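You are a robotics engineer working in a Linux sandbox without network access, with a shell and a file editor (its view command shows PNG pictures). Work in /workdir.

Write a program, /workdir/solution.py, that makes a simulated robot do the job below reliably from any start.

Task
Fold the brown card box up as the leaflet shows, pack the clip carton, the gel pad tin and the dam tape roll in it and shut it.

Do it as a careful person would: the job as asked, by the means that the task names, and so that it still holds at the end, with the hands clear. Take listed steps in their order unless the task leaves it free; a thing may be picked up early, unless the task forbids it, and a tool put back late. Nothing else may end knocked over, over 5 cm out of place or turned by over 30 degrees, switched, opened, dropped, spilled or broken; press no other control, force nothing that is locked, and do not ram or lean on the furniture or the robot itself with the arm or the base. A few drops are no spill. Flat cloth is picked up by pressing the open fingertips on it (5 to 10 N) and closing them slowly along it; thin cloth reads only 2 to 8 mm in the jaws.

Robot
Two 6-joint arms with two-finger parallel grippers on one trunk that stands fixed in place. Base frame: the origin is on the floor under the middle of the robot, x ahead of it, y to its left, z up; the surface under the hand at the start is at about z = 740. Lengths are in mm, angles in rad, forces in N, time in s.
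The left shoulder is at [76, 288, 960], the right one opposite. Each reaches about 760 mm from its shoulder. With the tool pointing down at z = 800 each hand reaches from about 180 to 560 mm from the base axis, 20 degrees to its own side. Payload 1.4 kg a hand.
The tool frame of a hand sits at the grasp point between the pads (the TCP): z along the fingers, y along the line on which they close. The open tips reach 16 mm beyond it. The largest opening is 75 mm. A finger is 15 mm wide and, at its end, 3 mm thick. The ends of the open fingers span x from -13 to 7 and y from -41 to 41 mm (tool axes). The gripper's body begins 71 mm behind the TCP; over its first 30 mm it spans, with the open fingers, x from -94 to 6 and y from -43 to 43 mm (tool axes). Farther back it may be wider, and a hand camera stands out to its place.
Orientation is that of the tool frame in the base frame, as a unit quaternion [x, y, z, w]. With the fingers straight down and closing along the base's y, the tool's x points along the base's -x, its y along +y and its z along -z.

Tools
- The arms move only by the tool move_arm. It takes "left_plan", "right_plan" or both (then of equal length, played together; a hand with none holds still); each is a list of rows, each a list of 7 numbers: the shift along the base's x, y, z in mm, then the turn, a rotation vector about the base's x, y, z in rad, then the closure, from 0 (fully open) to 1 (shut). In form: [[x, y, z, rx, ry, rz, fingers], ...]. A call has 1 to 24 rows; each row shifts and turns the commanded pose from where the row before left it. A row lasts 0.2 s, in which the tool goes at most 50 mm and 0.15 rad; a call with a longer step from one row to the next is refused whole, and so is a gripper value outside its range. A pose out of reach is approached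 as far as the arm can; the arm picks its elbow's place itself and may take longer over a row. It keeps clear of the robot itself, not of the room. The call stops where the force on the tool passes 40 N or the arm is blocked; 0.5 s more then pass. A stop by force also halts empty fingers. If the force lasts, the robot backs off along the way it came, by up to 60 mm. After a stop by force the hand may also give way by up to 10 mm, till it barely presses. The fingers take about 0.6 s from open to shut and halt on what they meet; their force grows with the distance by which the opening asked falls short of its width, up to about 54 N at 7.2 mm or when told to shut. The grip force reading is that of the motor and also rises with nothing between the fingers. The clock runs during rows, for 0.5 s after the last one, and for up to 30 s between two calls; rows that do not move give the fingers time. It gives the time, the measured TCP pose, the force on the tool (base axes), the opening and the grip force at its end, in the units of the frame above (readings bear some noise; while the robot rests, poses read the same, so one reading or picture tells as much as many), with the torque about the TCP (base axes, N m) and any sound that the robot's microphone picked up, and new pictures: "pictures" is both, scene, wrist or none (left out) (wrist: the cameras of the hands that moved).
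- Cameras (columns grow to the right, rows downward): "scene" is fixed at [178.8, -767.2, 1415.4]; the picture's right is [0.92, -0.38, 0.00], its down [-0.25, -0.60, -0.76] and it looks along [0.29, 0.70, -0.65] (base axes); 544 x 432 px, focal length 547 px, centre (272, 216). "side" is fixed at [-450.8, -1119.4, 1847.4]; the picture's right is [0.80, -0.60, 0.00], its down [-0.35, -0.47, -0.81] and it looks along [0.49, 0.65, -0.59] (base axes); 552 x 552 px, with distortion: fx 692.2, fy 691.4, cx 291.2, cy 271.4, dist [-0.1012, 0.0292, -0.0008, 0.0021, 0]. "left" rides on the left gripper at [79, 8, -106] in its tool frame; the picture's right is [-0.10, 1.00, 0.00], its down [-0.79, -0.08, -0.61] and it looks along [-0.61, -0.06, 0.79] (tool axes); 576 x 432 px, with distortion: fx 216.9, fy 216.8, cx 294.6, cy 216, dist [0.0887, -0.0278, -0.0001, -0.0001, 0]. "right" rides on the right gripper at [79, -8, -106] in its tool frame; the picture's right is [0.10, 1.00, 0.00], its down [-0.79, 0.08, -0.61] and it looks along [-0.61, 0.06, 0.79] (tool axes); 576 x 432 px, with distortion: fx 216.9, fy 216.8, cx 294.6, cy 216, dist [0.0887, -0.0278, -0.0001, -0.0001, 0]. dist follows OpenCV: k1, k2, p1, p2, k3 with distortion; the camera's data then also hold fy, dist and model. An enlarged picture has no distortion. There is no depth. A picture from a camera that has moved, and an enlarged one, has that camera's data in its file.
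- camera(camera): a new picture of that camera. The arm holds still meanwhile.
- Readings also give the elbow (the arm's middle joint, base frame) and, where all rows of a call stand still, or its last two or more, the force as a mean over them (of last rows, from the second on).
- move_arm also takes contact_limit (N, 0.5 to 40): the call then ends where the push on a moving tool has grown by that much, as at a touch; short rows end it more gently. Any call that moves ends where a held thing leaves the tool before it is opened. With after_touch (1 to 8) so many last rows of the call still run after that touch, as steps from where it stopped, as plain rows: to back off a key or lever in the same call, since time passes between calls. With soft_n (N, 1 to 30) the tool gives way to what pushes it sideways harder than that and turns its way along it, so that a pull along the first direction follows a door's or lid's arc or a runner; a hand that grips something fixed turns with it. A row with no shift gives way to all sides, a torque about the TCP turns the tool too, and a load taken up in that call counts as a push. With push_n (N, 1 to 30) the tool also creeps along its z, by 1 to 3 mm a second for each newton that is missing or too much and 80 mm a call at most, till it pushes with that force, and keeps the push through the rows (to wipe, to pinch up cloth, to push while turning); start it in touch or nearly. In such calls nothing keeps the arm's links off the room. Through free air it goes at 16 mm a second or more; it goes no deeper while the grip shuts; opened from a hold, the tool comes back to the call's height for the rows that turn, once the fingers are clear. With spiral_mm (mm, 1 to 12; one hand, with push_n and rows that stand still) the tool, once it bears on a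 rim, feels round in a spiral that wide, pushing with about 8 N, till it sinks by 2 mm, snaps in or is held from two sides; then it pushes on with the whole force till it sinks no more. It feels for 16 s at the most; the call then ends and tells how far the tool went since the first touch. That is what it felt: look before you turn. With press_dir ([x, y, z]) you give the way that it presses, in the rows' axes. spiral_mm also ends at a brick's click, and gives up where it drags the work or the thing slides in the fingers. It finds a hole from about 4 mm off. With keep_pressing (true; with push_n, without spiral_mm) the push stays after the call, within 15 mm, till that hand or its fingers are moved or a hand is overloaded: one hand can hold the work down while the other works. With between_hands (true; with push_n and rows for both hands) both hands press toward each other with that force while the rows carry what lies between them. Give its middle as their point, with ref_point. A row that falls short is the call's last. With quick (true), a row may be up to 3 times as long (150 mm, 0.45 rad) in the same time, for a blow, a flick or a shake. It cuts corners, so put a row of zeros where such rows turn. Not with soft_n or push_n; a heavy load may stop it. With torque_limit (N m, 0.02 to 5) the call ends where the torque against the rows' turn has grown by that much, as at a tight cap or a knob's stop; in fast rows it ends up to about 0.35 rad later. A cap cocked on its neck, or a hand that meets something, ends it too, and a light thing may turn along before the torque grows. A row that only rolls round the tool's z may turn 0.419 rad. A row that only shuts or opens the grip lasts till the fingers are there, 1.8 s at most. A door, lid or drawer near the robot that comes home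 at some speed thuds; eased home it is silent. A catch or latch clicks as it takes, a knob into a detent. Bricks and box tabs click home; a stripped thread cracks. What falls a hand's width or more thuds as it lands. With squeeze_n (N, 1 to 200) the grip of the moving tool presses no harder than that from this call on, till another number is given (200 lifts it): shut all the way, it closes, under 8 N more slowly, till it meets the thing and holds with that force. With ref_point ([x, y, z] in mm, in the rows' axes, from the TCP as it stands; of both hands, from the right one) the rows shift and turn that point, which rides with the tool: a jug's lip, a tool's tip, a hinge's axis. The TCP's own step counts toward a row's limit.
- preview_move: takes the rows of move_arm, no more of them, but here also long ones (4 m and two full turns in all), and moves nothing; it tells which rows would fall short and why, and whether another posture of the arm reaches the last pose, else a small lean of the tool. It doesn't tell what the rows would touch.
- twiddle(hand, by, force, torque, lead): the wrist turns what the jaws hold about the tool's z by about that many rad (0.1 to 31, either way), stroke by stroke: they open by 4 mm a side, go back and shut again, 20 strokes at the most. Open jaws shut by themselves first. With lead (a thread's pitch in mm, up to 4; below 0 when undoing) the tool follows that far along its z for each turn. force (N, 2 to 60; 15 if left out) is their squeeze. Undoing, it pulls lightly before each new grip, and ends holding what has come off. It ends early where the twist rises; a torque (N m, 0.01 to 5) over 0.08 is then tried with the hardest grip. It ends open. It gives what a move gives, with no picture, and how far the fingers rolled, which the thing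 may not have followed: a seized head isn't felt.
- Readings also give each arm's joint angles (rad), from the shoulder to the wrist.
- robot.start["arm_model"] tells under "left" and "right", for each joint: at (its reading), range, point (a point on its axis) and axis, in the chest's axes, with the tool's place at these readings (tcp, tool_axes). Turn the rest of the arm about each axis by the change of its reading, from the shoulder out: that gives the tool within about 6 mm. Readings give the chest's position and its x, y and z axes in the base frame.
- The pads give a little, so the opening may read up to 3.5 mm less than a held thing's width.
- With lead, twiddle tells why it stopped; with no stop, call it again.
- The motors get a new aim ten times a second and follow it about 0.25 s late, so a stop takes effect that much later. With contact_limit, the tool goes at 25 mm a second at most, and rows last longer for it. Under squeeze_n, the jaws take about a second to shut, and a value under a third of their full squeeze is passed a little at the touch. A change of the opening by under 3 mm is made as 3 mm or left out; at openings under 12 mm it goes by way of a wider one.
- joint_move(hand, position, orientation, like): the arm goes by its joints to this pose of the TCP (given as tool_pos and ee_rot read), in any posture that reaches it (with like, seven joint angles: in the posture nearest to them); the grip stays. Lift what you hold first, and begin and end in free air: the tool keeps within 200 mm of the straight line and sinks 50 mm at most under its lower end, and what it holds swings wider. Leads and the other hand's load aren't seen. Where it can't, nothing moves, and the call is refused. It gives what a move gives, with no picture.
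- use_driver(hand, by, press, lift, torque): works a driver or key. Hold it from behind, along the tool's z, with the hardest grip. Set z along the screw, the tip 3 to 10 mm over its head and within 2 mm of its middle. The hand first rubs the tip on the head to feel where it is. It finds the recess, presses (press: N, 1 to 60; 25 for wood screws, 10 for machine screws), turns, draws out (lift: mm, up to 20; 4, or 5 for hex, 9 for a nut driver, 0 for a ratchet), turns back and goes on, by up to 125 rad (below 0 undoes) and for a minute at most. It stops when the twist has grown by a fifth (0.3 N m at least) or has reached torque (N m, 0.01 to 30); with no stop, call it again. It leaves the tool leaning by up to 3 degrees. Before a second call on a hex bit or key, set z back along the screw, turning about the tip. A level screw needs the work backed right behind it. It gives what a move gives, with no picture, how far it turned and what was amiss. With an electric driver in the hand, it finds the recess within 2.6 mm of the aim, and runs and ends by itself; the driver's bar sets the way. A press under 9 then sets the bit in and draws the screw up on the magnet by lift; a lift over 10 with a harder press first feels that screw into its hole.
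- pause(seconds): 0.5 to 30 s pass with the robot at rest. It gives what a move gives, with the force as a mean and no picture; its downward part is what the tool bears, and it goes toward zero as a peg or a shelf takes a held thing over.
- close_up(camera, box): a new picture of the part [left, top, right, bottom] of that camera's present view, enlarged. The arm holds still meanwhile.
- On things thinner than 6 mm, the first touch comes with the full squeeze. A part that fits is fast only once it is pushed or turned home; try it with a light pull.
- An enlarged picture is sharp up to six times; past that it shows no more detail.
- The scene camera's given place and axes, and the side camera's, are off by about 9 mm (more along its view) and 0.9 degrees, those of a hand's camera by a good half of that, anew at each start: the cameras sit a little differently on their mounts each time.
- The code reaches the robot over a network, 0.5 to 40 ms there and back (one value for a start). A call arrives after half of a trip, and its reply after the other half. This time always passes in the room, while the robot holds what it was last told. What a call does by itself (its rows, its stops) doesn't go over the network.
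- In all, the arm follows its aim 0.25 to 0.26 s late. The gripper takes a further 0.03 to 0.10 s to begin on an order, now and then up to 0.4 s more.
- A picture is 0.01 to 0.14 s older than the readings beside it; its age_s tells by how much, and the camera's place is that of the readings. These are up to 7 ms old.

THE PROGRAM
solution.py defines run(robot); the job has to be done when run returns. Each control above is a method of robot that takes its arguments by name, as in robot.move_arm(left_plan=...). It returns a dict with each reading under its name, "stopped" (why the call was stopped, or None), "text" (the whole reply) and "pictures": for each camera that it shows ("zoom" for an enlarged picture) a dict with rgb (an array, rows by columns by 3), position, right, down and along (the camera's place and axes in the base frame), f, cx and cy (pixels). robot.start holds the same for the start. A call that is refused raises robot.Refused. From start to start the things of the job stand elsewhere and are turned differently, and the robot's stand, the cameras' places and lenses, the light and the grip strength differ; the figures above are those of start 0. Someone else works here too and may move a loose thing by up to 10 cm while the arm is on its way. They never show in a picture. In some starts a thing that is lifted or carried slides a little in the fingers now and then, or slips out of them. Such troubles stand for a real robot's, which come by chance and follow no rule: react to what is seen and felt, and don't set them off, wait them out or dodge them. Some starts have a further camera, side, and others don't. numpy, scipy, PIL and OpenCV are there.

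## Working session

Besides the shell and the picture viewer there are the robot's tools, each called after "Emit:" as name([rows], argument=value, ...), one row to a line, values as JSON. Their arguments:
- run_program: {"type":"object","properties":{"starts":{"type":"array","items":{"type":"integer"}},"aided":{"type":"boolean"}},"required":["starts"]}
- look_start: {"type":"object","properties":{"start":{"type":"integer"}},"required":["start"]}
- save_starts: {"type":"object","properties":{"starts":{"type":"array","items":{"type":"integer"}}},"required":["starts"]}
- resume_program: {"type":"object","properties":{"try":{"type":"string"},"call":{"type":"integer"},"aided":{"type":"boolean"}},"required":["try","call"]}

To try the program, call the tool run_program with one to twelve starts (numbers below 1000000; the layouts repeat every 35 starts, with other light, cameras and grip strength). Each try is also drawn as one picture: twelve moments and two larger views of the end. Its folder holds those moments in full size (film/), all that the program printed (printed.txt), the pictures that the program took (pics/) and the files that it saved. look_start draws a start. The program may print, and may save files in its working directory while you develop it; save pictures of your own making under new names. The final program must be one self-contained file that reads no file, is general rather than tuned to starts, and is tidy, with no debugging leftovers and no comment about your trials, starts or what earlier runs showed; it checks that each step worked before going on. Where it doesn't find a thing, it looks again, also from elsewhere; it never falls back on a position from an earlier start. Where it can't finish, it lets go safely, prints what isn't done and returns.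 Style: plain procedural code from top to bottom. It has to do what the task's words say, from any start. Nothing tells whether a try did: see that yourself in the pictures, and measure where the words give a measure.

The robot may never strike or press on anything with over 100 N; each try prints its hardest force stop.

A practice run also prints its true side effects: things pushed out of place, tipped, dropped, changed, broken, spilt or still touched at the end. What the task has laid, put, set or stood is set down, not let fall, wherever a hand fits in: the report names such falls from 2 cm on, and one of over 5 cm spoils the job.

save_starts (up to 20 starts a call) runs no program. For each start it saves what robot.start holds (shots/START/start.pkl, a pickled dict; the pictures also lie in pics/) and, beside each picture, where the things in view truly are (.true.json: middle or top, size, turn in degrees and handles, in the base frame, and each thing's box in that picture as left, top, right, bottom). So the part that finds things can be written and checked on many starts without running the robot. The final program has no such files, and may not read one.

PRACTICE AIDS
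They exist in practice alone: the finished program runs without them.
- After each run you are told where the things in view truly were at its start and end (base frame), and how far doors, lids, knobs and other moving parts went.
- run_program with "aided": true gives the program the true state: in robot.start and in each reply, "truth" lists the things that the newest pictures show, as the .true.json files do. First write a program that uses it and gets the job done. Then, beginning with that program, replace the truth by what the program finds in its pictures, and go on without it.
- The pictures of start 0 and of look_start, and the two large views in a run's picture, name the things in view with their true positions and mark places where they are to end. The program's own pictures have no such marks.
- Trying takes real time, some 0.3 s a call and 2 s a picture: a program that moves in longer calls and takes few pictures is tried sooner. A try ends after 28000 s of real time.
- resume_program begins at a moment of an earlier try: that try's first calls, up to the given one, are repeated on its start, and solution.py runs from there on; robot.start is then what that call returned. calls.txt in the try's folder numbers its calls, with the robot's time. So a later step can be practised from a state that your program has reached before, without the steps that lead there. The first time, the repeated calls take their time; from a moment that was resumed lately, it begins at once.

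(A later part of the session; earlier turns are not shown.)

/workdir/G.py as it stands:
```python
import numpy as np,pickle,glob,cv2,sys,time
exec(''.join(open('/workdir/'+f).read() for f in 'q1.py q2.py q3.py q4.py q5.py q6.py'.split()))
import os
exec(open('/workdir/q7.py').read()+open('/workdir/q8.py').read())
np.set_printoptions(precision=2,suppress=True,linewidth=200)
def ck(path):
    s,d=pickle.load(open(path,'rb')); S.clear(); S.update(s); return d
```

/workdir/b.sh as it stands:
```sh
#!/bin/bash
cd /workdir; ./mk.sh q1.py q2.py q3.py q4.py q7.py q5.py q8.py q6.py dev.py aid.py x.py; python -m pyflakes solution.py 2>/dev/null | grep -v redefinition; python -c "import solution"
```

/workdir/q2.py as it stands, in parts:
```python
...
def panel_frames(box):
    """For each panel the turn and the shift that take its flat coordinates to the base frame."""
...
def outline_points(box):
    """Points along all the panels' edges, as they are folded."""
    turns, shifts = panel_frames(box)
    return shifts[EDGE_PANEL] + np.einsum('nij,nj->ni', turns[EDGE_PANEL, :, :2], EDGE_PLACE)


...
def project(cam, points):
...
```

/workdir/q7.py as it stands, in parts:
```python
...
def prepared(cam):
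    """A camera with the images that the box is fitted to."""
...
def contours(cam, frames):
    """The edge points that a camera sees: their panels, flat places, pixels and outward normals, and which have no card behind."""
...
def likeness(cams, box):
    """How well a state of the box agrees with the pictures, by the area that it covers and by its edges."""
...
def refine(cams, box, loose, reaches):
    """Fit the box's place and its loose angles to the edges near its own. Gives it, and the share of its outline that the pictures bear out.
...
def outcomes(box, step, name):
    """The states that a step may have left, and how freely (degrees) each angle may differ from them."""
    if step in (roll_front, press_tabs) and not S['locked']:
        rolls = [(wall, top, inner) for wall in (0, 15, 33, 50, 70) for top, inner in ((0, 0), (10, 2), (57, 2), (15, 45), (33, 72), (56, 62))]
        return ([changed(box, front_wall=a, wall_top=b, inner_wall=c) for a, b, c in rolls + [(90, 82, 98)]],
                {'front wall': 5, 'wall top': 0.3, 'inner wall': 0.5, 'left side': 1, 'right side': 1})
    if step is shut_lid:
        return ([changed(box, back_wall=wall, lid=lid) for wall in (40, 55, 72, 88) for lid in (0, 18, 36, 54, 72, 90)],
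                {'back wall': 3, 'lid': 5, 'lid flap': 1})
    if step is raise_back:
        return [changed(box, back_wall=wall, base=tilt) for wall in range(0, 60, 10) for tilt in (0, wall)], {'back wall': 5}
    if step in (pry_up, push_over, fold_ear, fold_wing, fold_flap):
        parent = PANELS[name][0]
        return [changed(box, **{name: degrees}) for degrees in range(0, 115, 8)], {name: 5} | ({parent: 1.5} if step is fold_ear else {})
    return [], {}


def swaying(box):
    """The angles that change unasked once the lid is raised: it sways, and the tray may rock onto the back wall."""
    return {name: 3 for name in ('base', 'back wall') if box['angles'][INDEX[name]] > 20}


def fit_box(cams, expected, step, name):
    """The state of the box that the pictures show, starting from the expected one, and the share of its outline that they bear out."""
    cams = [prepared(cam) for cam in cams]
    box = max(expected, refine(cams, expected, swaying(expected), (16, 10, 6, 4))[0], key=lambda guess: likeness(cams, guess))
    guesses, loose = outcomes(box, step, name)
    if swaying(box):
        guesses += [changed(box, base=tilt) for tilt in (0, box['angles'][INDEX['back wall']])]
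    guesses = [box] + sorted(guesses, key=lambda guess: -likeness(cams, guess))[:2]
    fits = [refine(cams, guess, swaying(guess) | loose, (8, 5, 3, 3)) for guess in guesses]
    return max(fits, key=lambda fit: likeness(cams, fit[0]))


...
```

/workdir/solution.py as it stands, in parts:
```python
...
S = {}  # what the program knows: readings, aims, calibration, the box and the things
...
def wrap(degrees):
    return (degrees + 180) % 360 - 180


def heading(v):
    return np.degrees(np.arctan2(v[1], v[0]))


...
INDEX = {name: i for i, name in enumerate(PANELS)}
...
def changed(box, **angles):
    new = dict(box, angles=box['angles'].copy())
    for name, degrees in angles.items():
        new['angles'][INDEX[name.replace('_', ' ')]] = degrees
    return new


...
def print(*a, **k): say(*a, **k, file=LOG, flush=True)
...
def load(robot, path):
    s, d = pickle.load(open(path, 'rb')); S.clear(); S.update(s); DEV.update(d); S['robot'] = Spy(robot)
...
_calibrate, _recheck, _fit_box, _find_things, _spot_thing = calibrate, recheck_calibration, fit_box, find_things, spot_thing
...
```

```bash
cd /workdir && grep -n "^> " runs/086_start72/log.txt | tr '\n' ';' | cut -c1-3000; echo; awk '/^> 390/,0' runs/086_start72/log.txt | head -90 | cut -c1-200
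```

```text
4:> 19 set_aside clip carton t 81;8:> 33 set_aside gel pad tin t 115;13:> 50 slide_blank [338.   0. -90.] t 157;16:> 75 pry_up left side t 224;18:> 87 push_over left side t 256;21:> 105 pry_up right side t 302;23:> 118 push_over right side t 337;26:> 136 shift_by_side [358.   0.   0.] t 384;28:> 143 fold_ear left back ear t 407;31:> 160 fold_ear right back ear t 456;34:> 179 fold_ear left front ear t 511;37:> 195 fold_ear right front ear t 561;40:> 213 roll_front front wall t 615;66:> 249 press_tabs wall top t 689;68:> 262 raise_back back wall t 718;70:> 274 hold_front [ 440. -150.    5.] t 757;72:> 285 fold_wing left lid wing t 781;74:> 299 hold_front [ 400. -120.   20.] t 824;76:> 302 fold_wing right lid wing t 830;78:> 316 shift_by_front [375. -30.   0.] t 872;80:> 320 fold_flap lid flap t 884;83:> 333 carry clip carton t 926;89:> 352 carry gel pad tin t 971;96:> 371 carry dam tape roll t 1013;103:> 390 shut_lid lid t 1051;122:> 416 shift_by_front [375. -30.   0.] t 1114;124:> 428 shut_lid lid t 1141;141:> 452 shut_lid lid t 1199;

> 390 shut_lid lid t 1051
   1397 r -100 87 49 e 0 -0 -0 w0.0 F 0 0 -9 | 390 -27 741 -1 0 bw=36 iw=89 llw=89 lf=67 rlw=89 wt=90
   1398 l -3 64 105 e 1 -2 -2 w71.0 F -1 -0 -0 | bw=90 lid=4
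   1401 l -14 64 100 e 4 -2 -5 w71.0 F -2 0 -1 | lid=14
   1401 l -26 64 93 e 5 -2 -5 w71.0 F -2 -0 -2 | lid=29
   1401 l -38 64 83 e 4 -2 -6 w71.0 F -2 -0 -3 | lid=48
   1401 l -43 64 75 e 6 -2 -6 w68.2 F -1 -0 -3 | lid=58
   1401 l -43 64 75 e 6 -2 -6 w68.2 F -1 -0 -2 | 
   1401 l -43 64 75 e 6 -2 -6 w68.0 F -1 -0 -2 | 
   1406 l -43 64 75 e 6 -2 -5 w68.0 F -0 0 -1 | 
   1407 r -136 55 104 e 0 1 -3 w0.0 F 0 0 0 | 
   1410 r -114 55 91 e 2 1 1 w0.0 l -44 64 76 e 5 -2 -5 w67.9 F 4 -0 0 | lf=115
   1412 r -120 52 56 e 4 -2 -1 w0.0 l -58 67 70 e -2 1 5 w64.9 F 4 -0 0 | 392 -34 741 -4 0 lid=65 lf=123
   1413 r -150 0 112 e 0 0 -3 w0.0 l -57 66 63 e -1 -0 -3 w65.0 F 0 0 0 | lid=75 lf=64
   1414 r -122 -1 97 e 2 -1 -3 w16.0 F 0 0 0 | 
   1415 r -124 -3 67 e -0 -3 1 w16.0 F 0 0 0 | lid=83 lf=57
   1416 r -126 -3 51 e -2 -3 1 w16.0 l -56 66 51 e 2 0 -1 w62.2 F 0 0 -6 | lid=90 lf=1
   1422 l -27 65 112 e 3 -1 2 w62.2 F 0 0 0 | 
  seen #41 0.60 388 -44 -1.9 bw=63 lid=34 lf=88 | err 0.8 0.9 0.5 bw:63(50) lid:34(53) lf:88(34)
> 416 shift_by_front [375. -30.   0.] t 1114
  seen #42 0.60 378 -34 -0.6  | err 0.5 0.6 0.3 bw:63(50) lid:34(53) lf:88(34)
> 428 shut_lid lid t 1141
   1397 r -99 89 49 e 1 2 -0 w0.0 F 0 0 -9 | 381 -35 741 -1 0 bw=50 lid=53 lf=34 rbe=88
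   1398 l -3 62 106 e 1 -4 -1 w71.4 F -1 -0 -0 | bw=59 lid=56
   1401 l -15 62 98 e 3 -4 -7 w71.4 F -2 0 -1 | bw=67
   1401 l -27 64 91 e 4 -2 -7 w71.5 F -2 -0 -2 | bw=75 lid=58
   1401 l -39 65 84 e 2 -1 -6 w68.5 F -1 0 -2 | bw=82 lid=62
   1401 l -45 65 77 e 4 -1 -4 w68.6 F -1 0 -2 | bw=84 lid=68
   1406 l -45 65 77 e 4 -1 -4 w68.5 F -1 -0 -2 | 
   1407 r -142 53 87 e -10 -1 -11 w0.0 F 0 0 0 | lf=55
   1410 r -123 53 76 e -7 -1 -14 w0.0 l -44 64 79 e 5 -2 -2 w68.5 F 2 0 0 | lid=65 lf=92
   1412 r -127 53 50 e -2 -1 -7 w0.0 l -52 66 69 e 3 -0 4 w65.3 F 2 0 0 | lid=74 lf=96
   1413 r -150 1 113 e -0 1 -2 w0.0 l -54 65 58 e 1 -1 -7 w65.4 F 0 0 0 | bw=87 lid=85 lf=34
   1414 r -122 -2 98 e 2 -2 -2 w16.0 F 0 0 0 | 
   1415 r -122 -1 63 e 2 -1 -3 w16.0 F 0 0 0 | lid=86
   1416 r -123 -1 52 e 1 -1 2 w15.8 l -54 65 52 e 4 -1 -1 w62.4 F 0 0 -6 | lid=91 lf=3
   1422 l -28 65 114 e 2 -1 4 w62.4 F 0 0 0 | 
  seen #43 0.46 383 -35 -4.5 bw=94 lid=11 | err 3.9 32.9 0.1 bw:94(51) lid:11(54) lf:88(36)
> 452 shut_lid lid t 1199
   1397 r -101 87 49 e -1 -0 -0 w0.0 F 0 0 -9 | 383 -69 741 -5 0 bw=51 lid=54 lf=36
   1398 l -6 63 106 e -2 -3 -1 w71.0 F -1 0 -0 | 
   1401 l -19 62 99 e -1 -4 -5 w71.0 F -2 -0 -1 | 
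   1401 l -29 63 93 e 1 -3 -5 w71.0 F -1 0 -1 | bw=58 lid=58
   1401 l -39 64 90 e 3 -2 0 w71.2 F -1 -0 -1 | bw=63 lbe=92 lid=61
   1401 l -40 64 87 e 9 -2 6 w68.3 F -1 -0 -2 | lbe=95 rbe=91
   1401 l -41 64 87 e 7 -2 6 w68.4 F -2 -0 -4 | lbe=97 rbe=94
   1401 l -42 64 87 e 7 -2 6 w68.5 F -2 -0 -6 | bw=65 lbe=99 rbe=97
   1406 l -43 64 87 e 6 -2 6 w68.5 F -2 -0 -7 | 
   1407 r -132 55 97 e -0 1 -1 w0.0 F 0 0 0 | 383 -71 741 -5 0 bw=67 lbe=103 rbe=101 rlw=87
   1410 r -112 53 91 e 4 -1 1 w0.0 l -46 64 87 e 2 -2 6 w68.5 F 2 -0 0 | lid=59 rbe=102
   1412 r -119 52 56 e 6 -2 0 w0.0 l -50 55 36 e 6 -11 -29 w65.3 F 2 -0 0 | 359 -110 741 -14 0 bw=48 lbe=91 lid=55 rbe=92
   1413 r -149 -1 112 e 1 -1 -3 w0.0 l -49 56 40 e 7 -10 -26 w65.3 F 0 0 0 | 
   1414 r -121 3 101 e 3 3 1 w16.0 F 0 0 0 | 357 -111 741 -14 0 bw=45 llw=86 lid=50 lf=38
   1415 r -121 2 70 e 3 2 4 w16.0 F 0 0 0 | 356 -113 742 -15 0 bw=33 lid=57 lf=81
   1416 r -128 2 41 e -4 2 -9 w15.8 l -44 63 36 e 14 -3 -16 w62.0 F 0 0 -6 | bw=8 lid=86 lf=91
   STOP 475 shut_lid:1422 None ['left hand out of reach, approached as far as the arm can: row 3 (row 3: the arm would meet the other arm; short by 5.0 mm and 0.0 rad)']
Drawing back: a move was cut short (out of reach)
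   STOP 476 back_off:733 None ['left hand out of reach, approached as far as the arm can: row 7 (row 7: the arm would meet the other arm; short by 14.0 mm and 0.0 rad)']
  seen #44 0.24 371 -51 -11.6 bw=68 lid=37 | err 14.6 67.4 -0.6 bw:68(26) lid:37(52) lf:88(39)
  seen #45 0.23 370 -53 -11.3 bw=64 lid=43 | err 14.1 64.4 -0.3 bw:64(26) lid:43(52) lf:88(39)
  seen #46 0.31 357 -101 78.9 bw=73 | err 0.8 17.2 90.1 bw:73(27) lid:44(52) lf:88(39)
Drawing back: the box is not to be made out
  seen #47 0.24 376 -33 168.3 bw=88 lid=47 | err 19.5 85.2 179.3 bw:88(27) lid:47(52) lf:88(39)
  seen #48 0.15 377 -35 165.0 lid=28 | err 21.0 83.3 176.0 bw:90(27) lid:28(52) lf:88(39)
  seen #49 0.22 373 -41 -11.3 bw=81 | err 16.6 77.0 -0.3 bw:81(27) lid:26(52) lf:88(39)
Giving up, as the box is not to be made out. Not done: shutting the lid
```

```bash
cd /workdir && for s in 15 22; do echo == $s; awk '/^> [0-9]+ shut_lid/,0' runs/086_start$s/log.txt | head -40 | cut -c1-200; done
```

```text
== 15
> 429 shut_lid lid t 1151
   1397 r -100 86 49 e -0 -1 -0 w0.0 F 0 0 -9 | 375 -27 741 -1 0 bw=37 iw=90 llw=88 lid=-0 lf=67 rlw=90 wt=89
   1398 l -2 64 105 e 2 -2 -2 w71.2 F -1 -0 -0 | bw=90 lid=4
   1401 l -13 65 100 e 5 -1 -5 w71.2 F -2 0 -1 | lid=14
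   1401 l -26 66 93 e 4 -0 -5 w71.2 F -2 -0 -2 | lid=30
   1401 l -38 66 85 e 4 -0 -5 w68.4 F -2 -0 -3 | lid=47
   1401 l -44 66 76 e 5 -0 -5 w68.4 F -1 -0 -3 | lid=58
   1401 l -44 66 76 e 5 -0 -5 w68.4 F -1 -0 -3 | 
   1401 l -43 66 76 e 5 -0 -5 w68.4 F -1 0 -2 | 
   1406 l -43 66 76 e 5 -0 -5 w68.4 F -1 -0 -2 | 
   1407 r -137 54 103 e -1 -0 -4 w0.0 F 0 0 0 | 
   1410 r -116 54 90 e 0 0 -0 w0.0 l -44 65 76 e 5 -1 -5 w68.2 F 4 0 0 | lf=112
   1412 r -121 52 55 e 3 -2 -1 w0.0 l -54 66 67 e 1 -0 2 w65.0 F 4 0 0 | lid=72 lf=115
   1413 r -150 -1 114 e 0 -1 -1 w0.0 l -53 66 58 e 3 0 -7 w65.2 F 0 0 0 | bw=87 lid=85 lf=92
   1414 r -122 -2 99 e 2 -2 -1 w15.6 F 0 0 0 | 
   1415 r -124 -3 64 e 0 -3 -2 w15.6 F 0 0 0 | 
   1416 r -125 -3 49 e -1 -3 -1 w15.6 l -55 67 50 e 3 1 -3 w62.2 F 0 0 -6 | lid=92 lf=87
   1422 l -24 68 110 e 6 2 -0 w62.2 F 0 0 0 | 
  seen #46 0.72 383 -29 -1.5 bw=87 lid=92 lf=88 llw=90 | err -0.0 -0.2 -0.1 
The box is folded, packed and shut.
== 22
> 407 shut_lid lid t 1099
   1397 r -99 86 49 e 1 -1 -0 w0.0 F 0 0 -9 | 381 -35 741 0 0 bw=37 iw=89 llw=89 lf=67 rlw=89 wt=90
   1398 l -6 64 106 e -2 -2 -1 w71.2 F -1 0 -0 | bw=90 lid=6
   1401 l -18 63 100 e -0 -3 -5 w71.2 F -2 0 -1 | lid=18
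   1401 l -29 63 94 e 2 -3 -5 w71.2 F -1 0 -1 | lid=32
   1401 l -40 65 88 e 2 -1 -1 w71.3 F -1 0 -1 | lid=46
   1401 l -47 65 80 e 2 -1 -1 w68.3 F -1 -0 -2 | lid=56
   1406 l -47 65 80 e 2 -1 -1 w68.3 F -1 -0 -2 | 
   1407 r -137 53 103 e -1 -1 -5 w0.0 F 0 0 0 | 
   1410 r -115 53 90 e 2 -1 0 w0.0 l -49 64 80 e -0 -2 -1 w68.2 F 4 -0 0 | lf=113
   1412 r -121 50 57 e 4 -4 0 w0.0 l -59 66 68 e -3 -0 3 w65.0 F 4 -0 0 | lid=71 lf=118
   1413 r -152 -2 112 e -2 -2 -3 w0.0 l -57 66 63 e -1 -0 -3 w65.3 F 0 0 0 | bw=87 lid=80 lf=94
   1414 r -124 -4 100 e -0 -4 -0 w16.0 F 0 0 0 | 
   1415 r -125 -5 67 e -1 -5 1 w16.0 F 0 0 0 | lid=85 lf=92
   1416 r -125 -4 49 e -1 -4 -1 w16.0 l -59 65 49 e -1 -1 -3 w62.2 F 0 0 -6 | lid=93 lf=87
   STOP 426 shut_lid:1422 None ['left hand out of reach, approached as far as the arm can: row 2 (row 2: the arm would meet the other arm; short by 6.0 mm and 0.0 rad)']
Drawing back: a move was cut short (out of reach)
   STOP 427 back_off:733 None ['left hand out of reach, approached as far as the arm can: row 7 (row 7: the arm would meet the other arm; short by 17.0 mm and 0.0 rad)']
  seen #44 0.85 377 -32 0.4 bw=87 lid=92 lf=88 | err 0.7 0.4 0.4 
The box is folded, packed and shut.
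```

```bash
cd /workdir && cat vo.py; cat sm.py; cat vt.py | head -40; ls runs | tail -15; nproc
```

```text
import sys,pickle,cv2,numpy as np
from solution import *
import solution as M
run,n=sys.argv[1],int(sys.argv[2]); o=pickle.load(open(f'runs/{run}/obs_{n:03d}.pkl','rb')); S.update(o['S']); ims=[]
for cam in o['cams']:
    im=np.ascontiguousarray(cam['rgb'][...,::-1]); k=float(sys.argv[3]) if len(sys.argv)>3 else 1
    if o['kind']=='box':
        for p in project(cam,outline_points(o['fitted'])): cv2.circle(im,tuple(int(v) for v in p),1,(0,0,255),-1)
    else:
        for name in SIZES:
            m,spot=M._spot_thing(name,cam); t=o['things'].get(name)
            print(name,round(m,2),spot,None if t is None else spot-t)
            if m>0.3:
                for p in project(cam,thing_points(name,spot)): cv2.circle(im,tuple(int(v) for v in p),1,(0,0,255),-1)
    ims.append(cv2.resize(im,(int(im.shape[1]*432/im.shape[0]*k),int(432*k)),interpolation=cv2.INTER_AREA))
cv2.imwrite('pics/s.png',np.hstack(ims))
import sys,glob,re
for d in sorted(sum([glob.glob(f'/workdir/runs/{a}*') for a in sys.argv[1:]],[])):
    L=open(d+'/log.txt').read().split('\n'); out=[]; steps=[]; prev=None
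    for i,l in enumerate(L):
        l=l.strip()
        if l.startswith('>'):
            w=l.split(); cur=' '.join(w[2:-2]); call=w[1]; steps.append(cur)
            if cur==prev and not cur.startswith('slide'): out.append(f'again {call} {cur[:40]} after: {last[:110]}')
            prev=cur
        elif l.startswith('seen'):
            last=l; m=re.search(r'err (\S+) (\S+) (\S+)(.*)',l)
            if float(l.split()[2])<0.5 or m and (abs(float(m[1]))>3.5 or abs(float(m[2]))>3.5 or abs(float(m[3]))>1.6 or any(abs(int(a)-int(b))>9 for a,b in re.findall(r':(-?\d+)\((-?\d+)\)',m[4]))): out.append(f'{call} {cur[:24]}: {l[:150]}')
        elif l.startswith(('found','hover')):
            last=l
            if any(abs(int(a))>5 or abs(int(b))>5 or abs(int(c))>6 for a,b,c in re.findall(r'err (-?\d+) (-?\d+) (-?\d+)',l)) and l.startswith('hover') or 'TILT' in l or any(abs(int(a))>14 or abs(int(b))>14 for a,b,c in re.findall(r'err (-?\d+) (-?\d+) (-?\d+)',l)): out.append(l[:170])
        elif l.startswith('STOP'):
            if 'press_along' not in l or 'left the tool' not in l: out.append(re.sub(r'\(the readings.*|; the commanded.*','',l)[:150])
        elif l.startswith(('Drawing','Giving','The ')) and 'cut short' not in l: out.append(l[:150])
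    print('==',d.split('/')[-1],len(steps),'steps; last:',prev,'|',last[:120] if steps else ''); print('\n'.join('  '+o for o in out))
"""python vt.py RUNS mode: refine from the truth"""
exec(open('G.py').read())
short = lambda n: ''.join(w[0] for w in n.split()) if n != 'lid' else n
def obs(run,kind='box'):
    for f in sorted(glob.glob(f'runs/{run}/obs_*.pkl')):
        o=pickle.load(open(f,'rb'))
        if o['kind']==kind:
            S.clear(); S.update(o['S']); o['n']=int(f[-7:-4]); o['true']['p']=o['true']['p']+o['off']*[1,1,0]; yield o
def diff(b,t,lim=2.5):
    d=b['angles']-t['angles']
    return f"{b['p'][0]-t['p'][0]:5.1f} {b['p'][1]-t['p'][1]:5.1f} {wrap(heading(b['R'][:,0])-heading(t['R'][:,0])):5.1f} "+' '.join(f"{short(n)}={b['angles'][i]:.0f}({t['angles'][i]:.0f})" for n,i in INDEX.items() if abs(d[i])>lim)
def draw(cams,box,name='pics/s.png',f=1.5):
    ims=[]
    for cam in cams:
        im=cv2.resize(cam['rgb'][...,::-1],None,fx=f,fy=f,interpolation=cv2.INTER_CUBIC); _,_,px,n,ol=contours(cam,panel_frames(box))
        for p,o in zip(px,ol): cv2.circle(im,tuple(np.int32((p*f-.5)*16)),12,(0,0,255) if o else (0,255,0),-1,cv2.LINE_AA,4)
        ims.append(im)
    cv2.imwrite(name,np.hstack(ims))
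if __name__=='__main__':
  for run in sys.argv[1].split(','):
    for o in obs(run):
        print(o['n'],o['step'][:24])
        for mode in sys.argv[2].split(','):
            cams=[prepared(c) for c in {'w':o['wide'],'c':o['close'],'m':o['close'][:1]+o['wide'][1:],'h':o['wide'][1:],'hc':o['close'][1:]}[mode]]
            t=time.time(); b,sup=refine(cams,o['true'],np.full(15,6.),(6,4,3,3)); t1=time.time(); l=likeness(cams,b); t2=time.time()
            print(f'   {mode:2} {sup:.2f}',diff(b,o['true']))
  print(t1-t,t2-t1)
085_start37
085_start40
085_start41
085_start42
085_start9
086_start15
086_start16
086_start17
086_start18
086_start19
086_start20
086_start21
086_start22
086_start49
086_start72
2
```

```bash
cd /workdir && cat G.py; python - <<'E'
import re
s=open('q7.py').read()
old=s[s.index("    if step is shut_lid:"):s.index("    if step is raise_back:")]
new='''    if step is shut_lid:
        states = [(wall, lid, flap) for wall in (26, 38, 51) for lid in (0, 18, 36, 54) for flap in (35, 52, 69)]
        states += [(wall, lid, flap) for wall in (65, 77, 88) for lid in (54, 72, 84, 92) for flap in (10, 50, 88)]
        return [changed(box, back_wall=a, lid=b, lid_flap=c) for a, b, c in states], {'back wall': 3, 'lid': 5, 'lid flap': 3}
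'''
open('q7.py','w').write(s.replace(old,new))
E
./b.sh; cat > t24.py <<'E'
exec(open('G.py').read())
import solution as M
short = lambda n: ''.join(w[0] for w in n.split()) if n != 'lid' else n
for f in sorted(sum([glob.glob(f'runs/{r}*/obs_*.pkl') for r in sys.argv[1].split(',')],[])):
    o=pickle.load(open(f,'rb'))
    if o['kind']!='box' or o['stepname']!=sys.argv[2] or o['true'] is None: continue
    S.clear(); S.update(o['S']); t=o['true']; t['p']=t['p']+o['off']*[1,1,0]
    t0=time.time(); b,share=M._fit_box(o['cams'],o['expected'],getattr(M,o['stepname']),o['name']); d=b['angles']-t['angles']
    print(f[5:],f"{share:.2f} ({o['share']:.2f}) {b['p'][0]-t['p'][0]:5.1f} {b['p'][1]-t['p'][1]:5.1f} {wrap(heading(b['R'][:,0])-heading(t['R'][:,0])):5.1f} "+' '.join(f"{short(n)}={b['angles'][i]:.0f}({t['angles'][i]:.0f})" for n,i in INDEX.items() if abs(d[i])>3 or n=='lid'),round(time.time()-t0,1))
E
python t24.py 084,085,086 shut_lid
```

```text
import numpy as np,pickle,glob,cv2,sys,time
exec(''.join(open('/workdir/'+f).read() for f in 'q1.py q2.py q3.py q4.py q5.py q6.py'.split()))
import os
exec(open('/workdir/q7.py').read()+open('/workdir/q8.py').read())
np.set_printoptions(precision=2,suppress=True,linewidth=200)
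def ck(path):
    s,d=pickle.load(open(path,'rb')); S.clear(); S.update(s); return dTraceback (most recent call last):
  File "/workdir/t24.py", line 8, in <module>
    t0=time.time(); b,share=M._fit_box(o['cams'],o['expected'],getattr(M,o['stepname']),o['name']); d=b['angles']-t['angles']
                            ~~~~~~~~~~^^^^^^^^^^^^^^^^^^^^^^^^^^^^^^^^^^^^^^^^^^^^^^^^^^^^^^^^^^^^
  File "/workdir/solution.py", line 978, in fit_box
    cams = [prepared(cam) for cam in cams]
            ~~~~~~~~^^^^^
  File "/workdir/solution.py", line 864, in prepared
    scale = np.mean(cam['focal']) / np.linalg.norm(S['box']['p'] - cam['position'])
                                                   ~^^^^^^^
KeyError: 'box'
```

```bash
cd /workdir && sed -i "s/S.clear(); S.update(o\['S'\]); t=/M.S.clear(); M.S.update(o['S']); t=/" t24.py && python t24.py 084,085,086 shut_lid
```

```text
085_start10/obs_047.pkl 0.89 (0.89)   0.6  -0.2  -0.2 lid=89(92) 3.8
085_start11/obs_048.pkl 0.86 (0.86)   1.0  -0.2   0.2 lid=88(88) 3.2
085_start13/obs_055.pkl 0.80 (0.80)   0.3   1.7  -0.3 lid=89(93) 3.4
085_start40/obs_046.pkl 0.77 (0.77)   0.4   0.1   0.2 lid=90(92) 3.6
085_start41/obs_054.pkl 0.78 (0.78)   0.9  -0.3   0.3 lid=89(94) lf=89(85) 3.6
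085_start42/obs_045.pkl 0.92 (0.86)   1.3  -0.8  -0.2 lid=90(92) 3.7
085_start9/obs_042.pkl 0.83 (0.83)   1.4   0.4   0.7 lid=89(88) 3.8
086_start15/obs_046.pkl 0.72 (0.72)  -0.0  -0.2  -0.1 lid=92(93) 3.2
086_start16/obs_046.pkl 0.83 (0.81)   1.0  -0.6   0.1 lid=92(93) 3.1
086_start17/obs_045.pkl 0.87 (0.86)   0.4   1.1   0.4 wt=90(87) lid=89(92) 3.9
086_start18/obs_043.pkl 0.82 (0.82)   0.9  -0.1   0.2 lid=89(93) 3.7
086_start19/obs_044.pkl 0.86 (0.87)   0.4  -0.9  -0.0 lid=90(94) 4.5
086_start20/obs_045.pkl 0.79 (0.79)   0.1  -0.7  -0.6 lid=90(93) 4.5
086_start21/obs_042.pkl 0.81 (0.81)   0.8   0.9   0.4 lid=89(93) 3.8
086_start22/obs_044.pkl 0.85 (0.85)   0.7   0.4   0.4 lid=92(94) 4.1
086_start49/obs_043.pkl 0.75 (0.76)   0.0  -0.7  -0.6 lid=92(93) lf=51(87) 3.9
086_start72/obs_041.pkl 0.79 (0.60)   1.2   1.0   0.2 lid=53(53) 3.8
086_start72/obs_043.pkl 0.28 (0.46)   4.0  34.6  -0.1 bw=69(51) lid=49(54) lf=8(36) 3.3
086_start72/obs_044.pkl 0.24 (0.24)  14.7  64.5  -1.8 bw=63(26) lid=50(52) lf=50(39) rlw=90(87) llw=90(86) 3.5
086_start72/obs_045.pkl 0.25 (0.23)  13.7  62.4  -0.4 bw=61(26) lid=55(52) lf=50(39) rlw=90(87) llw=90(86) 3.2
086_start72/obs_046.pkl 0.30 (0.31)   1.2  17.1  90.1 bw=72(27) lid=62(52) lf=51(39) rlw=90(87) llw=90(86) 3.3
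086_start72/obs_047.pkl 0.22 (0.24)  19.0  84.7 179.7 bw=77(27) lid=60(52) lf=10(39) rlw=90(87) llw=90(86) 3.8
086_start72/obs_048.pkl 0.16 (0.15)  21.2  83.7 176.1 bw=69(27) lid=63(52) lf=10(39) rlw=90(87) llw=90(86) 3.1
086_start72/obs_049.pkl 0.23 (0.22)  16.2  76.0  -0.2 bw=79(27) lid=31(52) lf=88(39) rlw=90(87) llw=90(86) 3.5
```

```bash
cd /workdir && python - <<'E'
s=open('q7.py').read()
old=s[s.index("    box = max(expected, refine(cams, expected, swaying"):s.index("    fits = [refine(cams, guess, swaying(guess)")]
new='''    box = max(expected, refine(cams, expected, swaying(expected), (16, 10, 6, 4))[0], key=lambda guess: likeness(cams, guess))
    guesses, loose = outcomes(box, step, name)
    if np.linalg.norm(box['p'] - expected['p']) > 8:
        guesses += outcomes(expected, step, name)[0]
    if swaying(box):
        guesses += [changed(box, base=tilt) for tilt in (0, box['angles'][INDEX['back wall']])]
    guesses = [box] + sorted(guesses, key=lambda guess: -likeness(cams, guess))[:2]
'''
open('q7.py','w').write(s.replace(old,new))
E
./b.sh; sed -i "s/,round(time.time()-t0,1))/,'sum',round(b['angles'][4]+b['angles'][5],1),round(t['angles'][4]+t['angles'][5],1))/" t24.py;  python t24.py 083,084,085,086 shut_lid
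```

```text
085_start10/obs_047.pkl 0.89 (0.89)   0.6  -0.2  -0.2 lid=89(92) sum 176.3 178.8
085_start11/obs_048.pkl 0.86 (0.86)   1.0  -0.2   0.2 lid=88(88) sum 174.8 175.0
085_start13/obs_055.pkl 0.80 (0.80)   0.3   1.7  -0.3 lid=89(93) sum 176.5 180.0
085_start40/obs_046.pkl 0.77 (0.77)   0.4   0.1   0.2 lid=90(92) sum 176.4 179.9
085_start41/obs_054.pkl 0.78 (0.78)   0.9  -0.3   0.3 lid=89(94) lf=89(85) sum 176.1 181.9
085_start42/obs_045.pkl 0.92 (0.86)   1.3  -0.8  -0.2 lid=90(92) sum 176.6 178.8
085_start9/obs_042.pkl 0.83 (0.83)   1.4   0.4   0.7 lid=89(88) sum 174.6 175.0
086_start15/obs_046.pkl 0.72 (0.72)  -0.0  -0.2  -0.1 lid=92(93) sum 179.0 180.1
086_start16/obs_046.pkl 0.83 (0.81)   1.0  -0.6   0.1 lid=92(93) sum 178.8 180.5
086_start17/obs_045.pkl 0.87 (0.86)   0.4   1.1   0.4 wt=90(87) lid=89(92) sum 176.2 179.9
086_start18/obs_043.pkl 0.82 (0.82)   0.9  -0.1   0.2 lid=89(93) sum 176.4 180.2
086_start19/obs_044.pkl 0.86 (0.87)   0.4  -0.9  -0.0 lid=90(94) sum 176.3 181.1
086_start20/obs_045.pkl 0.79 (0.79)   0.1  -0.7  -0.6 lid=90(93) sum 176.1 180.4
086_start21/obs_042.pkl 0.81 (0.81)   0.8   0.9   0.4 lid=89(93) sum 176.3 180.2
086_start22/obs_044.pkl 0.85 (0.85)   0.7   0.4   0.4 lid=92(94) sum 178.8 181.7
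086_start49/obs_043.pkl 0.75 (0.76)   0.0  -0.7  -0.6 lid=92(93) lf=51(87) sum 180.7 180.2
086_start72/obs_041.pkl 0.79 (0.60)   1.2   1.0   0.2 lid=53(53) sum 103.0 103.9
086_start72/obs_043.pkl 0.28 (0.46)   4.0  34.6  -0.1 bw=69(51) lid=49(54) lf=8(36) sum 118.7 105.0
086_start72/obs_044.pkl 0.24 (0.24)  14.7  64.5  -1.8 bw=63(26) lid=50(52) lf=50(39) rlw=90(87) llw=90(86) sum 113.4 78.7
086_start72/obs_045.pkl 0.25 (0.23)  13.7  62.4  -0.4 bw=61(26) lid=55(52) lf=50(39) rlw=90(87) llw=90(86) sum 115.7 78.7
086_start72/obs_046.pkl 0.30 (0.31)   1.2  17.1  90.1 bw=72(27) lid=62(52) lf=51(39) rlw=90(87) llw=90(86) sum 134.3 79.0
086_start72/obs_047.pkl 0.22 (0.24)  19.0  84.7 179.7 bw=77(27) lid=60(52) lf=10(39) rlw=90(87) llw=90(86) sum 137.6 79.0
086_start72/obs_048.pkl 0.16 (0.15)  21.2  83.7 176.1 bw=69(27) lid=63(52) lf=10(39) rlw=90(87) llw=90(86) sum 132.1 79.0
086_start72/obs_049.pkl 0.23 (0.22)  16.2  76.0  -0.2 bw=79(27) lid=31(52) lf=88(39) rlw=90(87) llw=90(86) sum 110.4 79.0
```

```bash
cd /workdir && cat > t25.py <<'E'
exec(open('G.py').read())
o=pickle.load(open(sys.argv[1],'rb')); S.clear(); S.update(o['S']); t=o['true']; t['p']=t['p']+o['off']*[1,1,0]
cams=[prepared(c) for c in o['cams']]; rows=[]
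for box in (o['fitted'],t):
    ims=[]
    for cam in cams:
        px=project(cam,outline_points(t)); lo=np.maximum(px.min(0)-12,0).astype(int); hi=(px.max(0)+12).astype(int); crop=cam['rgb'][lo[1]:hi[1],lo[0]:hi[0],::-1]; f=380/crop.shape[0]
        im=cv2.resize(crop,None,fx=f,fy=f,interpolation=cv2.INTER_CUBIC)[:380]; _,_,px,n,ol=contours(cam,panel_frames(box))
        for p,q in zip(px,ol): cv2.circle(im,tuple(np.int32(((p-lo)*f-.5)*16)),14,(0,0,255) if q else (0,255,0),-1,cv2.LINE_AA,4)
        ims.append(im)
    rows.append(np.hstack(ims)); print(box['angles'].round(0), likeness(cams,box))
cv2.imwrite('pics/s.png',np.vstack(rows))
E
python t25.py runs/086_start18/obs_043.pkl
```

```text
[ 0. 90. 90. 90. 87. 89. 88. 88. 92. 91. 90. 90. 90. 91. 90.] 3636.8390555852575
[ 0. 89. 90. 90. 87. 93. 87. 89. 90. 89. 89. 90. 90. 90. 89.] 3468.9447165325323
```

View /workdir/pics/s.png

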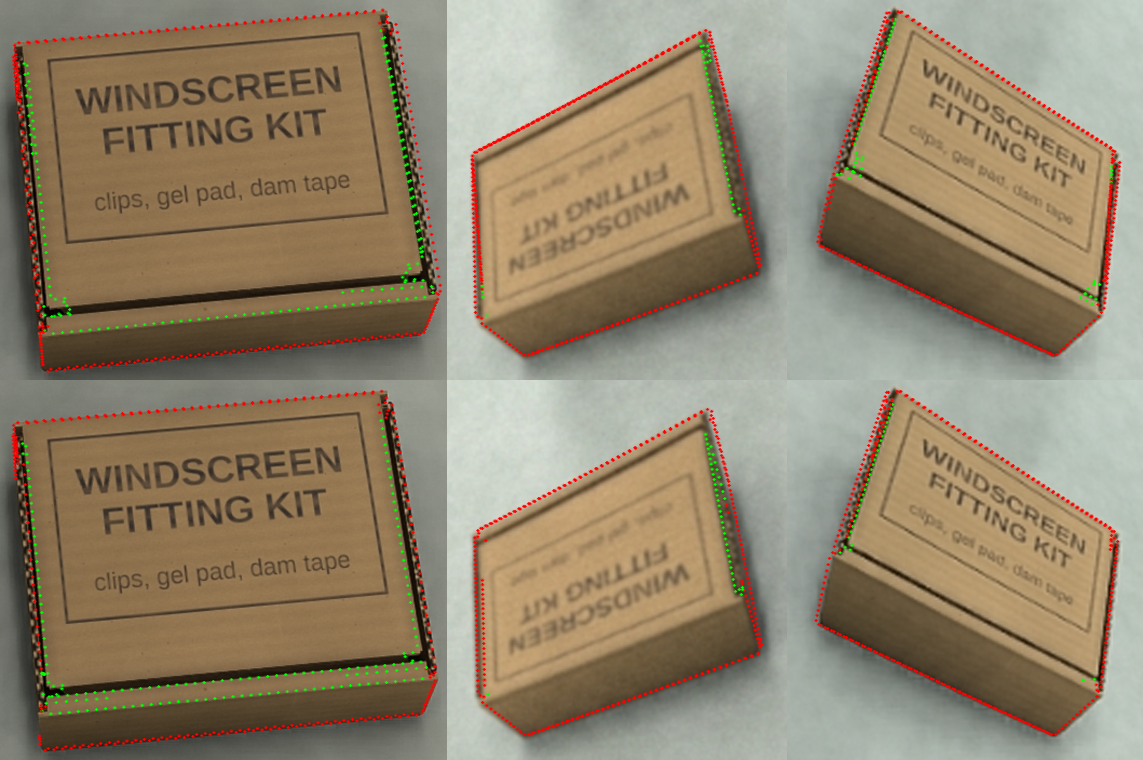

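```bash
cd /workdir && for d in runs/086_start*; do echo == ${d##*_}; awk '/^> [0-9]+ roll_front/{p=1} /^> [0-9]+ raise_back/{p=0} p' $d/log.txt | awk '/^> /{q=0; print} /w[0-9.]+ F -2 -?0 -2|STOP|SOUND|seen/{q=1} q' | grep -v "^> .*roll" | sed -E 's/\(the readings.*//; s/None.*//; s/ +/ /g' | cut -c1-110 | grep -v "1301\|1270" | tail -16; done 2>&1 | head -190
```

```text
== start15
 1249 r -19 2 14 e 0 2 1 w23.4 F -3 -0 -7 | iw=59
 1290 r -9 3 15 e -2 3 2 w16.2 F -2 0 -2 | 351 5 741 0 0 iw=92 rs=89 wt=76
 1295 r -11 3 15 e -1 3 -1 w16.0 F -2 0 0 | 
 1296 r -9 3 15 e -2 3 -1 w15.8 F -2 0 -2 | iw=94
 1299 r -8 3 13 e -1 3 3 w15.6 F 0 0 -10 | 
 1299 r -8 3 13 e -1 3 3 w15.4 F 0 0 -17 | 
 1299 r -7 2 13 e 0 2 3 w15.2 F 0 0 -23 | 
 1295 r -9 4 15 e 0 4 -1 w12.8 F -2 0 0 | iw=101 rfe=90 wt=78
 1296 r -6 4 15 e 1 4 -1 w8.8 F -2 0 -2 | 
 1299 r -5 5 12 e 2 5 2 w8.8 F 0 0 -10 | 
 1299 r -4 5 12 e 3 5 2 w8.8 F 0 0 -17 | 
 SOUND 291 roll_front:1299 heard: click, click
 1299 r -4 4 11 e 3 4 1 w8.8 F 0 0 -23 | 
 seen #22 0.86 360 4 -0.4 fw=89 wt=78 iw=101 rs=89 rfe=90 ls=90 | err 1.1 -0.0 -0.4 
> 296 press_tabs wall top t 798
 seen #23 0.86 359 3 -0.5 wt=90 iw=90 | err 0.5 -0.3 -0.5 
== start16
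 1290 r -6 3 15 e 1 3 2 w8.6 F -2 -0 -2 | 371 0 742 1 0 iw=109 lfe=90 rfe=90 rs=88 wt=71
 1295 r -10 5 17 e -1 5 1 w12.6 F -2 -0 0 | 
 1296 r -6 5 17 e 1 5 1 w8.6 F -2 -0 -2 | 
 1299 r -5 4 14 e 2 4 4 w8.6 F 0 0 -10 | 
 1299 r -5 3 12 e 2 3 2 w8.8 F 0 0 -17 | 
 SOUND 287 roll_front:1299 heard: click, click
 1299 r -4 2 10 e 3 2 0 w8.8 F 0 0 -23 | iw=100 wt=80
 seen #22 0.83 365 -0 0.7 fw=89 wt=82 iw=98 rs=89 rfe=90 ls=91 | err 1.4 -0.0 -0.0 
> 292 press_tabs wall top t 789
 seen #23 0.85 365 -1 0.7 wt=90 iw=90 | err 1.1 -0.2 -0.2 
== start17
 1299 r -4 2 12 e 3 2 2 w8.5 F 0 0 -10 | 
 1299 r -4 1 11 e 3 1 1 w8.5 F 0 0 -17 | 
 1299 r -4 0 10 e 3 0 0 w8.5 F 0 0 -23 | 
 STOP 268 roll_front:1295 stopped in row 4 (right hand): the force on the tool passed its limit at 40 N 
Drawing back: a move was cut short (stopped in row 4 (right hand): the force on the tool passed its limit at 4
 seen #20 0.87 349 -3 -1.4 fw=52 wt=56 iw=62 | err 0.9 0.3 0.3 lbe:90(80)
 1249 r -19 -1 12 e 0 -1 -1 w19.8 F -2 0 -2 | fw=90 iw=91 wt=74
 1290 r -6 -0 13 e 1 -0 -0 w8.5 F -2 0 -2 | iw=112 wt=68
 1295 r -10 0 14 e -1 0 -2 w13.0 F -2 0 0 | iw=104 wt=70
 1296 r -7 0 14 e 0 0 -2 w9.0 F -2 0 -2 | iw=111
 1299 r -6 -0 12 e 1 -0 2 w9.0 F 0 0 -10 | iw=108 wt=72
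 SOUND 295 roll_front:1299 heard: click, click
 1299 r -5 -0 8 e 2 -0 -2 w9.5 F 0 0 -17 | iw=100 wt=80
 seen #21 0.84 348 -0 -0.2 fw=89 wt=82 iw=98 rs=89 ls=91 | err 1.1 0.6 0.0 lbe:90(80)
> 300 press_tabs wall top t 798
 seen #22 0.87 348 -0 -0.2 wt=90 iw=90 | err 0.9 0.5 0.2 lbe:90(80)
== start18
 1290 r -6 2 15 e 1 2 2 w8.5 F -2 -0 -2 | 365 4 741 0 0 iw=109 wt=72
 1295 r -9 3 16 e 0 3 0 w13.1 F -2 -0 0 | iw=106 rs=88
 1296 r -6 3 16 e 1 3 -0 w8.6 F -2 -0 -2 | iw=110
 1299 r -4 3 14 e 3 3 4 w8.6 F 0 0 -10 | 
 1299 r -5 2 13 e 2 2 3 w8.6 F 0 0 -17 | 
 1299 r -3 0 11 e 4 0 1 w8.6 F 0 0 -23 | 
 STOP 261 roll_front:1295 stopped in row 4 (right hand): the force on the tool passed its limit at 40 N 
Drawing back: a move was cut short (stopped in row 4 (right hand): the force on the tool passed its limit at 4
 seen #19 0.84 360 6 -1.0 fw=89 wt=82 iw=98 rs=88 ls=90 | err 1.4 0.4 -0.1 
> 268 press_tabs wall top t 743
 SOUND 276 press_tabs:1312 heard: click, click
 seen #20 0.85 360 5 -1.1 wt=90 iw=90 | err 1.1 0.4 -0.2 
== start19
 1290 r -9 4 15 e -2 4 2 w15.6 F -2 0 -2 | 355 4 741 0 0 iw=93 wt=75
 1295 r -10 4 16 e -1 4 -0 w15.0 F -2 0 0 | iw=95 rfe=90
 1296 r -8 4 16 e -1 4 -0 w14.7 F -2 0 -2 | 
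 1299 r -7 5 14 e -0 5 4 w14.4 F 0 0 -10 | 
 1299 r -7 4 14 e -0 4 4 w14.4 F 0 0 -17 | iw=97
 1299 r -7 4 12 e 0 4 2 w14.4 F 0 0 -23 | 
 1295 r -9 5 12 e 0 5 -4 w12.9 F -2 0 0 | iw=101 wt=78
 1296 r -6 5 12 e 1 5 -4 w9.0 F -2 0 -2 | wt=80
 1299 r -4 6 11 e 3 6 1 w9.0 F 0 0 -10 | 
 1299 r -4 6 10 e 3 6 0 w9.0 F 0 0 -17 | 
 SOUND 270 roll_front:1299 heard: click, click
 1299 r -3 5 10 e 4 5 -0 w9.0 F 0 0 -23 | 
 seen #20 0.86 363 1 -0.4 fw=89 wt=78 iw=101 rs=89 rfe=90 ls=91 | err 0.4 -1.1 -0.4 
> 275 press_tabs wall top t 755
 seen #21 0.87 363 1 -0.3 wt=90 iw=90 | err 0.4 -1.2 -0.3 
== start20
 1290 r -7 6 15 e 0 6 2 w8.6 F -2 0 -2 | iw=110 lfe=90 rs=88 wt=70
 1295 r -10 7 15 e -1 7 -1 w13.0 F -2 0 0 | iw=108
 1296 r -6 7 15 e 1 7 -1 w8.6 F -2 0 -2 | wt=72
 1299 r -5 7 12 e 2 7 2 w8.6 F 0 0 -10 | 
 1299 r -5 7 11 e 2 7 1 w8.6 F 0 0 -17 | 
 1299 r -3 5 10 e 4 5 -0 w8.6 F 0 0 -23 | 
 STOP 278 roll_front:1295 stopped in row 4 (right hand): the force on the tool passed its limit at 40 N 
Drawing back: a move was cut short (stopped in row 4 (right hand): the force on the tool passed its limit at 4
 seen #21 0.81 359 4 -1.2 fw=89 wt=82 iw=98 rs=88 ls=90 | err 0.7 0.2 -0.6 
> 285 press_tabs wall top t 797
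 SOUND 290 press_tabs:1310 heard: click, click
 seen #22 0.79 358 4 -1.3 wt=90 iw=90 | err 0.1 -0.2 -0.7 
== start21
 STOP 254 press_along:1249 stopped in row 3 (right hand): the held thing left the tool; the commanded pose is 
 1249 r -22 2 17 e -1 2 -1 w24.1 F -2 0 -6 | iw=58 lfe=90 rfe=90 rs=90 wt=98
 1249 r -20 2 14 e -1 2 1 w23.3 F -2 0 -6 | iw=59
 1290 r -11 3 15 e -4 3 2 w18.9 F -2 0 -2 | iw=80 wt=84
 1295 r -12 3 15 e -2 3 -1 w15.2 F -2 0 0 | iw=95 rs=88 wt=74
 1296 r -9 3 15 e -2 3 -1 w15.2 F -2 0 -2 | 
 1299 r -9 2 14 e -2 2 4 w14.8 F 0 0 -10 | 
 1299 r -9 2 12 e -2 2 2 w15.2 F 0 0 -17 | 
 1299 r -9 1 10 e -2 1 -0 w15.5 F 0 0 -23 | 
 1295 r -10 3 15 e -1 3 -1 w12.6 F -2 0 0 | 359 1 743 -1 1 iw=100 wt=79
 1296 r -6 3 15 e 1 3 -1 w8.9 F -2 0 -2 | 
 SOUND 265 roll_front:1299 heard: click, click
 1299 r -5 3 12 e 2 3 2 w8.9 F 0 0 -10 | 359 0 741 -1 0 
 seen #18 0.80 359 6 -0.5 fw=88 wt=78 iw=101 rs=89 ls=90 | err 1.3 0.7 0.5 
> 270 press_tabs wall top t 741
 seen #19 0.82 359 6 -0.6 wt=90 iw=90 | err 0.9 0.5 0.4 
== start22
 1290 r -6 2 15 e 1 2 2 w8.6 F -2 0 -2 | 361 1 741 0 0 iw=110 wt=70
 1295 r -10 2 16 e -0 2 -0 w13.4 F -2 0 0 | iw=101 wt=72
 1296 r -7 2 16 e 0 2 -0 w10.2 F -2 0 -2 | iw=108 wt=69
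 1299 r -5 2 14 e 2 2 4 w8.9 F 0 0 -10 | wt=72
 1299 r -5 2 13 e 2 2 3 w9.0 F 0 0 -17 | iw=102 wt=79
 SOUND 268 roll_front:1299 heard: click, click
 1299 r -5 2 12 e 2 2 2 w9.1 F 0 0 -23 | wt=80
 seen #20 0.85 356 6 0.4 fw=89 wt=78 iw=101 rs=89 ls=91 | err 0.8 0.3 0.6 
> 273 press_tabs wall top t 744
 seen #21 0.84 356 5 0.3 wt=90 iw=90 | err 0.5 -0.3 0.5 
== start49
 1299 r -5 4 18 e 2 4 8 w13.4 F 0 0 -17 | 
 1299 r -4 2 14 e 3 2 4 w13.8 F 0 0 -23 | lfe=90
 1295 r -8 6 16 e 1 6 0 w12.8 F -2 0 0 | iw=109 wt=70
 1296 r -5 6 16 e 2 6 0 w8.8 F -2 0 -2 | iw=110
 1299 r -4 6 13 e 3 6 3 w8.8 F 0 0 -10 | 
 1299 r -3 6 13 e 4 6 3 w8.8 F 0 0 -17 | 
 1299 r -2 4 11 e 5 4 1 w8.8 F 0 0 -23 | iw=108 wt=72
 1295 r -8 2 11 e 2 2 -5 w12.8 F -2 0 0 | 421 4 743 1 1 iw=103 wt=76
 1296 r -4 2 12 e 3 2 -4 w8.8 F -2 0 -2 | 
 1299 r -3 3 7 e 4 3 -3 w8.8 F 0 0 -10 | 421 4 741 1 0 
 1299 r -2 2 7 e 5 2 -3 w8.8 F 0 0 -17 | 
 1299 r -2 2 6 e 5 2 -4 w8.8 F 0 0 -23 | 
 seen #19 0.87 423 -0 0.9 fw=89 wt=78 iw=101 rs=89 ls=90 | err 1.0 -0.9 -0.1 
> 283 press_tabs wall top t 760
 SOUND 291 press_tabs:1312 heard: click, click
 seen #20 0.89 423 -1 0.8 wt=90 iw=90 | err -0.0 -1.8 -0.4 
== start72
 STOP 237 press_along:1249 stopped in row 4 (right hand): the held thing left the tool; the commanded pose is 
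 1249 r -20 3 11 e -1 3 -2 w21.8 F -3 0 -7 | 369 1 741 1 0 fw=89 iw=75 lfe=90 rfe=90 wt=88
 1290 r -7 4 12 e -0 4 -1 w8.5 F -2 0 -2 | iw=109 rs=88 wt=72
 1295 r -11 3 13 e -2 3 -3 w12.6 F -2 0 0 | wt=70
 1296 r -7 3 13 e -0 3 -3 w8.9 F -2 0 -2 | wt=72
 1299 r -7 3 11 e 0 3 1 w8.9 F 0 0 -10 | 
 1299 r -6 4 10 e 1 4 0 w8.9 F 0 0 -17 | iw=107
 SOUND 244 roll_front:1299 heard: click, click
 1299 r -5 2 8 e 2 2 -2 w9.0 F 0 0 -23 | iw=100 wt=80
 seen #17 0.85 365 3 1.0 fw=87 wt=82 iw=98 rs=89 ls=90 | err 1.1 0.8 0.2 
> 249 press_tabs wall top t 689
 seen #18 0.82 365 2 1.0 fw=90 wt=90 iw=90 | err 1.1 0.7 0.2 
```

```bash
cd /workdir && grep -h "STOP.*40 N" runs/08[456]_start*/log.txt | cut -c1-420; sed -n 262,272p runs/086_start17/calls.txt | cut -c1-400; grep -h "hold " runs/086_start*/log.txt | awk '{print}' | head -30
```

```text
   STOP 271 roll_front:1265 stopped in row 4 (right hand): the force on the tool passed its limit at 40 N (the readings are from after the stop); the commanded pose is now the measured one []
   STOP 274 roll_front:1256 stopped in row 3 (right hand): the force on the tool passed its limit at 40 N (the readings are from after the stop); the commanded pose is now the measured one []
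   STOP 288 roll_front:1256 stopped in row 3 (right hand): the force on the tool passed its limit at 40 N (the readings are from after the stop); the commanded pose is now the measured one []
   STOP 161 grip_card:1079 stopped in row 3 (right hand): the force on the tool passed its limit at 40 N (the readings are from after the stop); the commanded pose is now the measured one []
   STOP 103 pry_up:1179 stopped in row 1 (left hand): the force on the tool passed its limit at 40 N (the readings are from after the stop); the commanded pose is now the measured one []
   STOP 268 roll_front:1295 stopped in row 4 (right hand): the force on the tool passed its limit at 40 N (the readings are from after the stop); the commanded pose is now the measured one []
   STOP 261 roll_front:1295 stopped in row 4 (right hand): the force on the tool passed its limit at 40 N (the readings are from after the stop); the commanded pose is now the measured one []
   STOP 134 pry_up:1180 stopped in row 13 (right hand): the force on the tool passed its limit at 40 N (the readings are from after the stop); the commanded pose is now the measured one []
   STOP 278 roll_front:1295 stopped in row 4 (right hand): the force on the tool passed its limit at 40 N (the readings are from after the stop); the commanded pose is now the measured one []
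262 723.9 s move_arm
263 725.8 s move_arm
264 727.4 s move_arm
265 728.7 s move_arm
266 730.1 s move_arm
267 731.3 s move_arm
268 732.5 s move_arm
269 735.5 s move_arm
270 736.2 s joint_move
271 739.9 s move_arm
272 740.6 s joint_move
   hold right [-1.6, -1.7, 23.3] 3.2
   hold left [-1.9, 3.2, 25.6] 4.2
   hold right [-1.3, -0.8, 22.9] 3.9
   hold right [-3.5, -2.0, 24.6] 4.3
   hold left [-3.8, 2.2, 24.7] 5.3
   hold left [-4.0, 1.2, 24.0] 5.4
   hold right [-0.4, -0.8, 23.8] 1.7
   hold left [-2.1, 2.2, 26.3] 2.9
   hold right [-1.8, -0.8, 24.8] 2.9
   hold right [-2.1, -0.8, 24.0] 2.6
   hold left [-0.9, 0.7, 23.7] 4.1
   hold left [-0.3, 2.4, 24.2] 3.9
   hold right [-2.5, -3.1, 25.6] 2.8
   hold left [-1.4, 1.9, 23.1] 3.3
   hold right [-2.2, -1.9, 24.3] 4.3
   hold right [-2.0, -2.9, 25.1] 4.2
   hold left [-0.5, 0.9, 23.7] 3.6
   hold left [-0.9, 1.0, 23.2] 3.8
   hold right [-0.9, -1.9, 22.5] 1.8
   hold left [-0.9, 2.1, 22.9] 1.7
   hold right [-1.4, -2.1, 23.5] 3.1
   hold right [-3.7, -1.8, 25.5] 3.1
   hold left [0.6, 1.9, 21.4] 3.2
   hold left [-2.1, 1.9, 22.9] 3.5
   hold right [-2.4, -3.0, 27.2] 3.0
   hold left [-0.9, 2.9, 25.1] 3.8
   hold right [-2.7, -2.7, 25.0] 4.5
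   hold right [-3.4, -3.5, 26.4] 4.5
   hold left [-4.5, 3.1, 24.5] 4.5
   hold left [-4.3, 0.9, 25.1] 4.6
```

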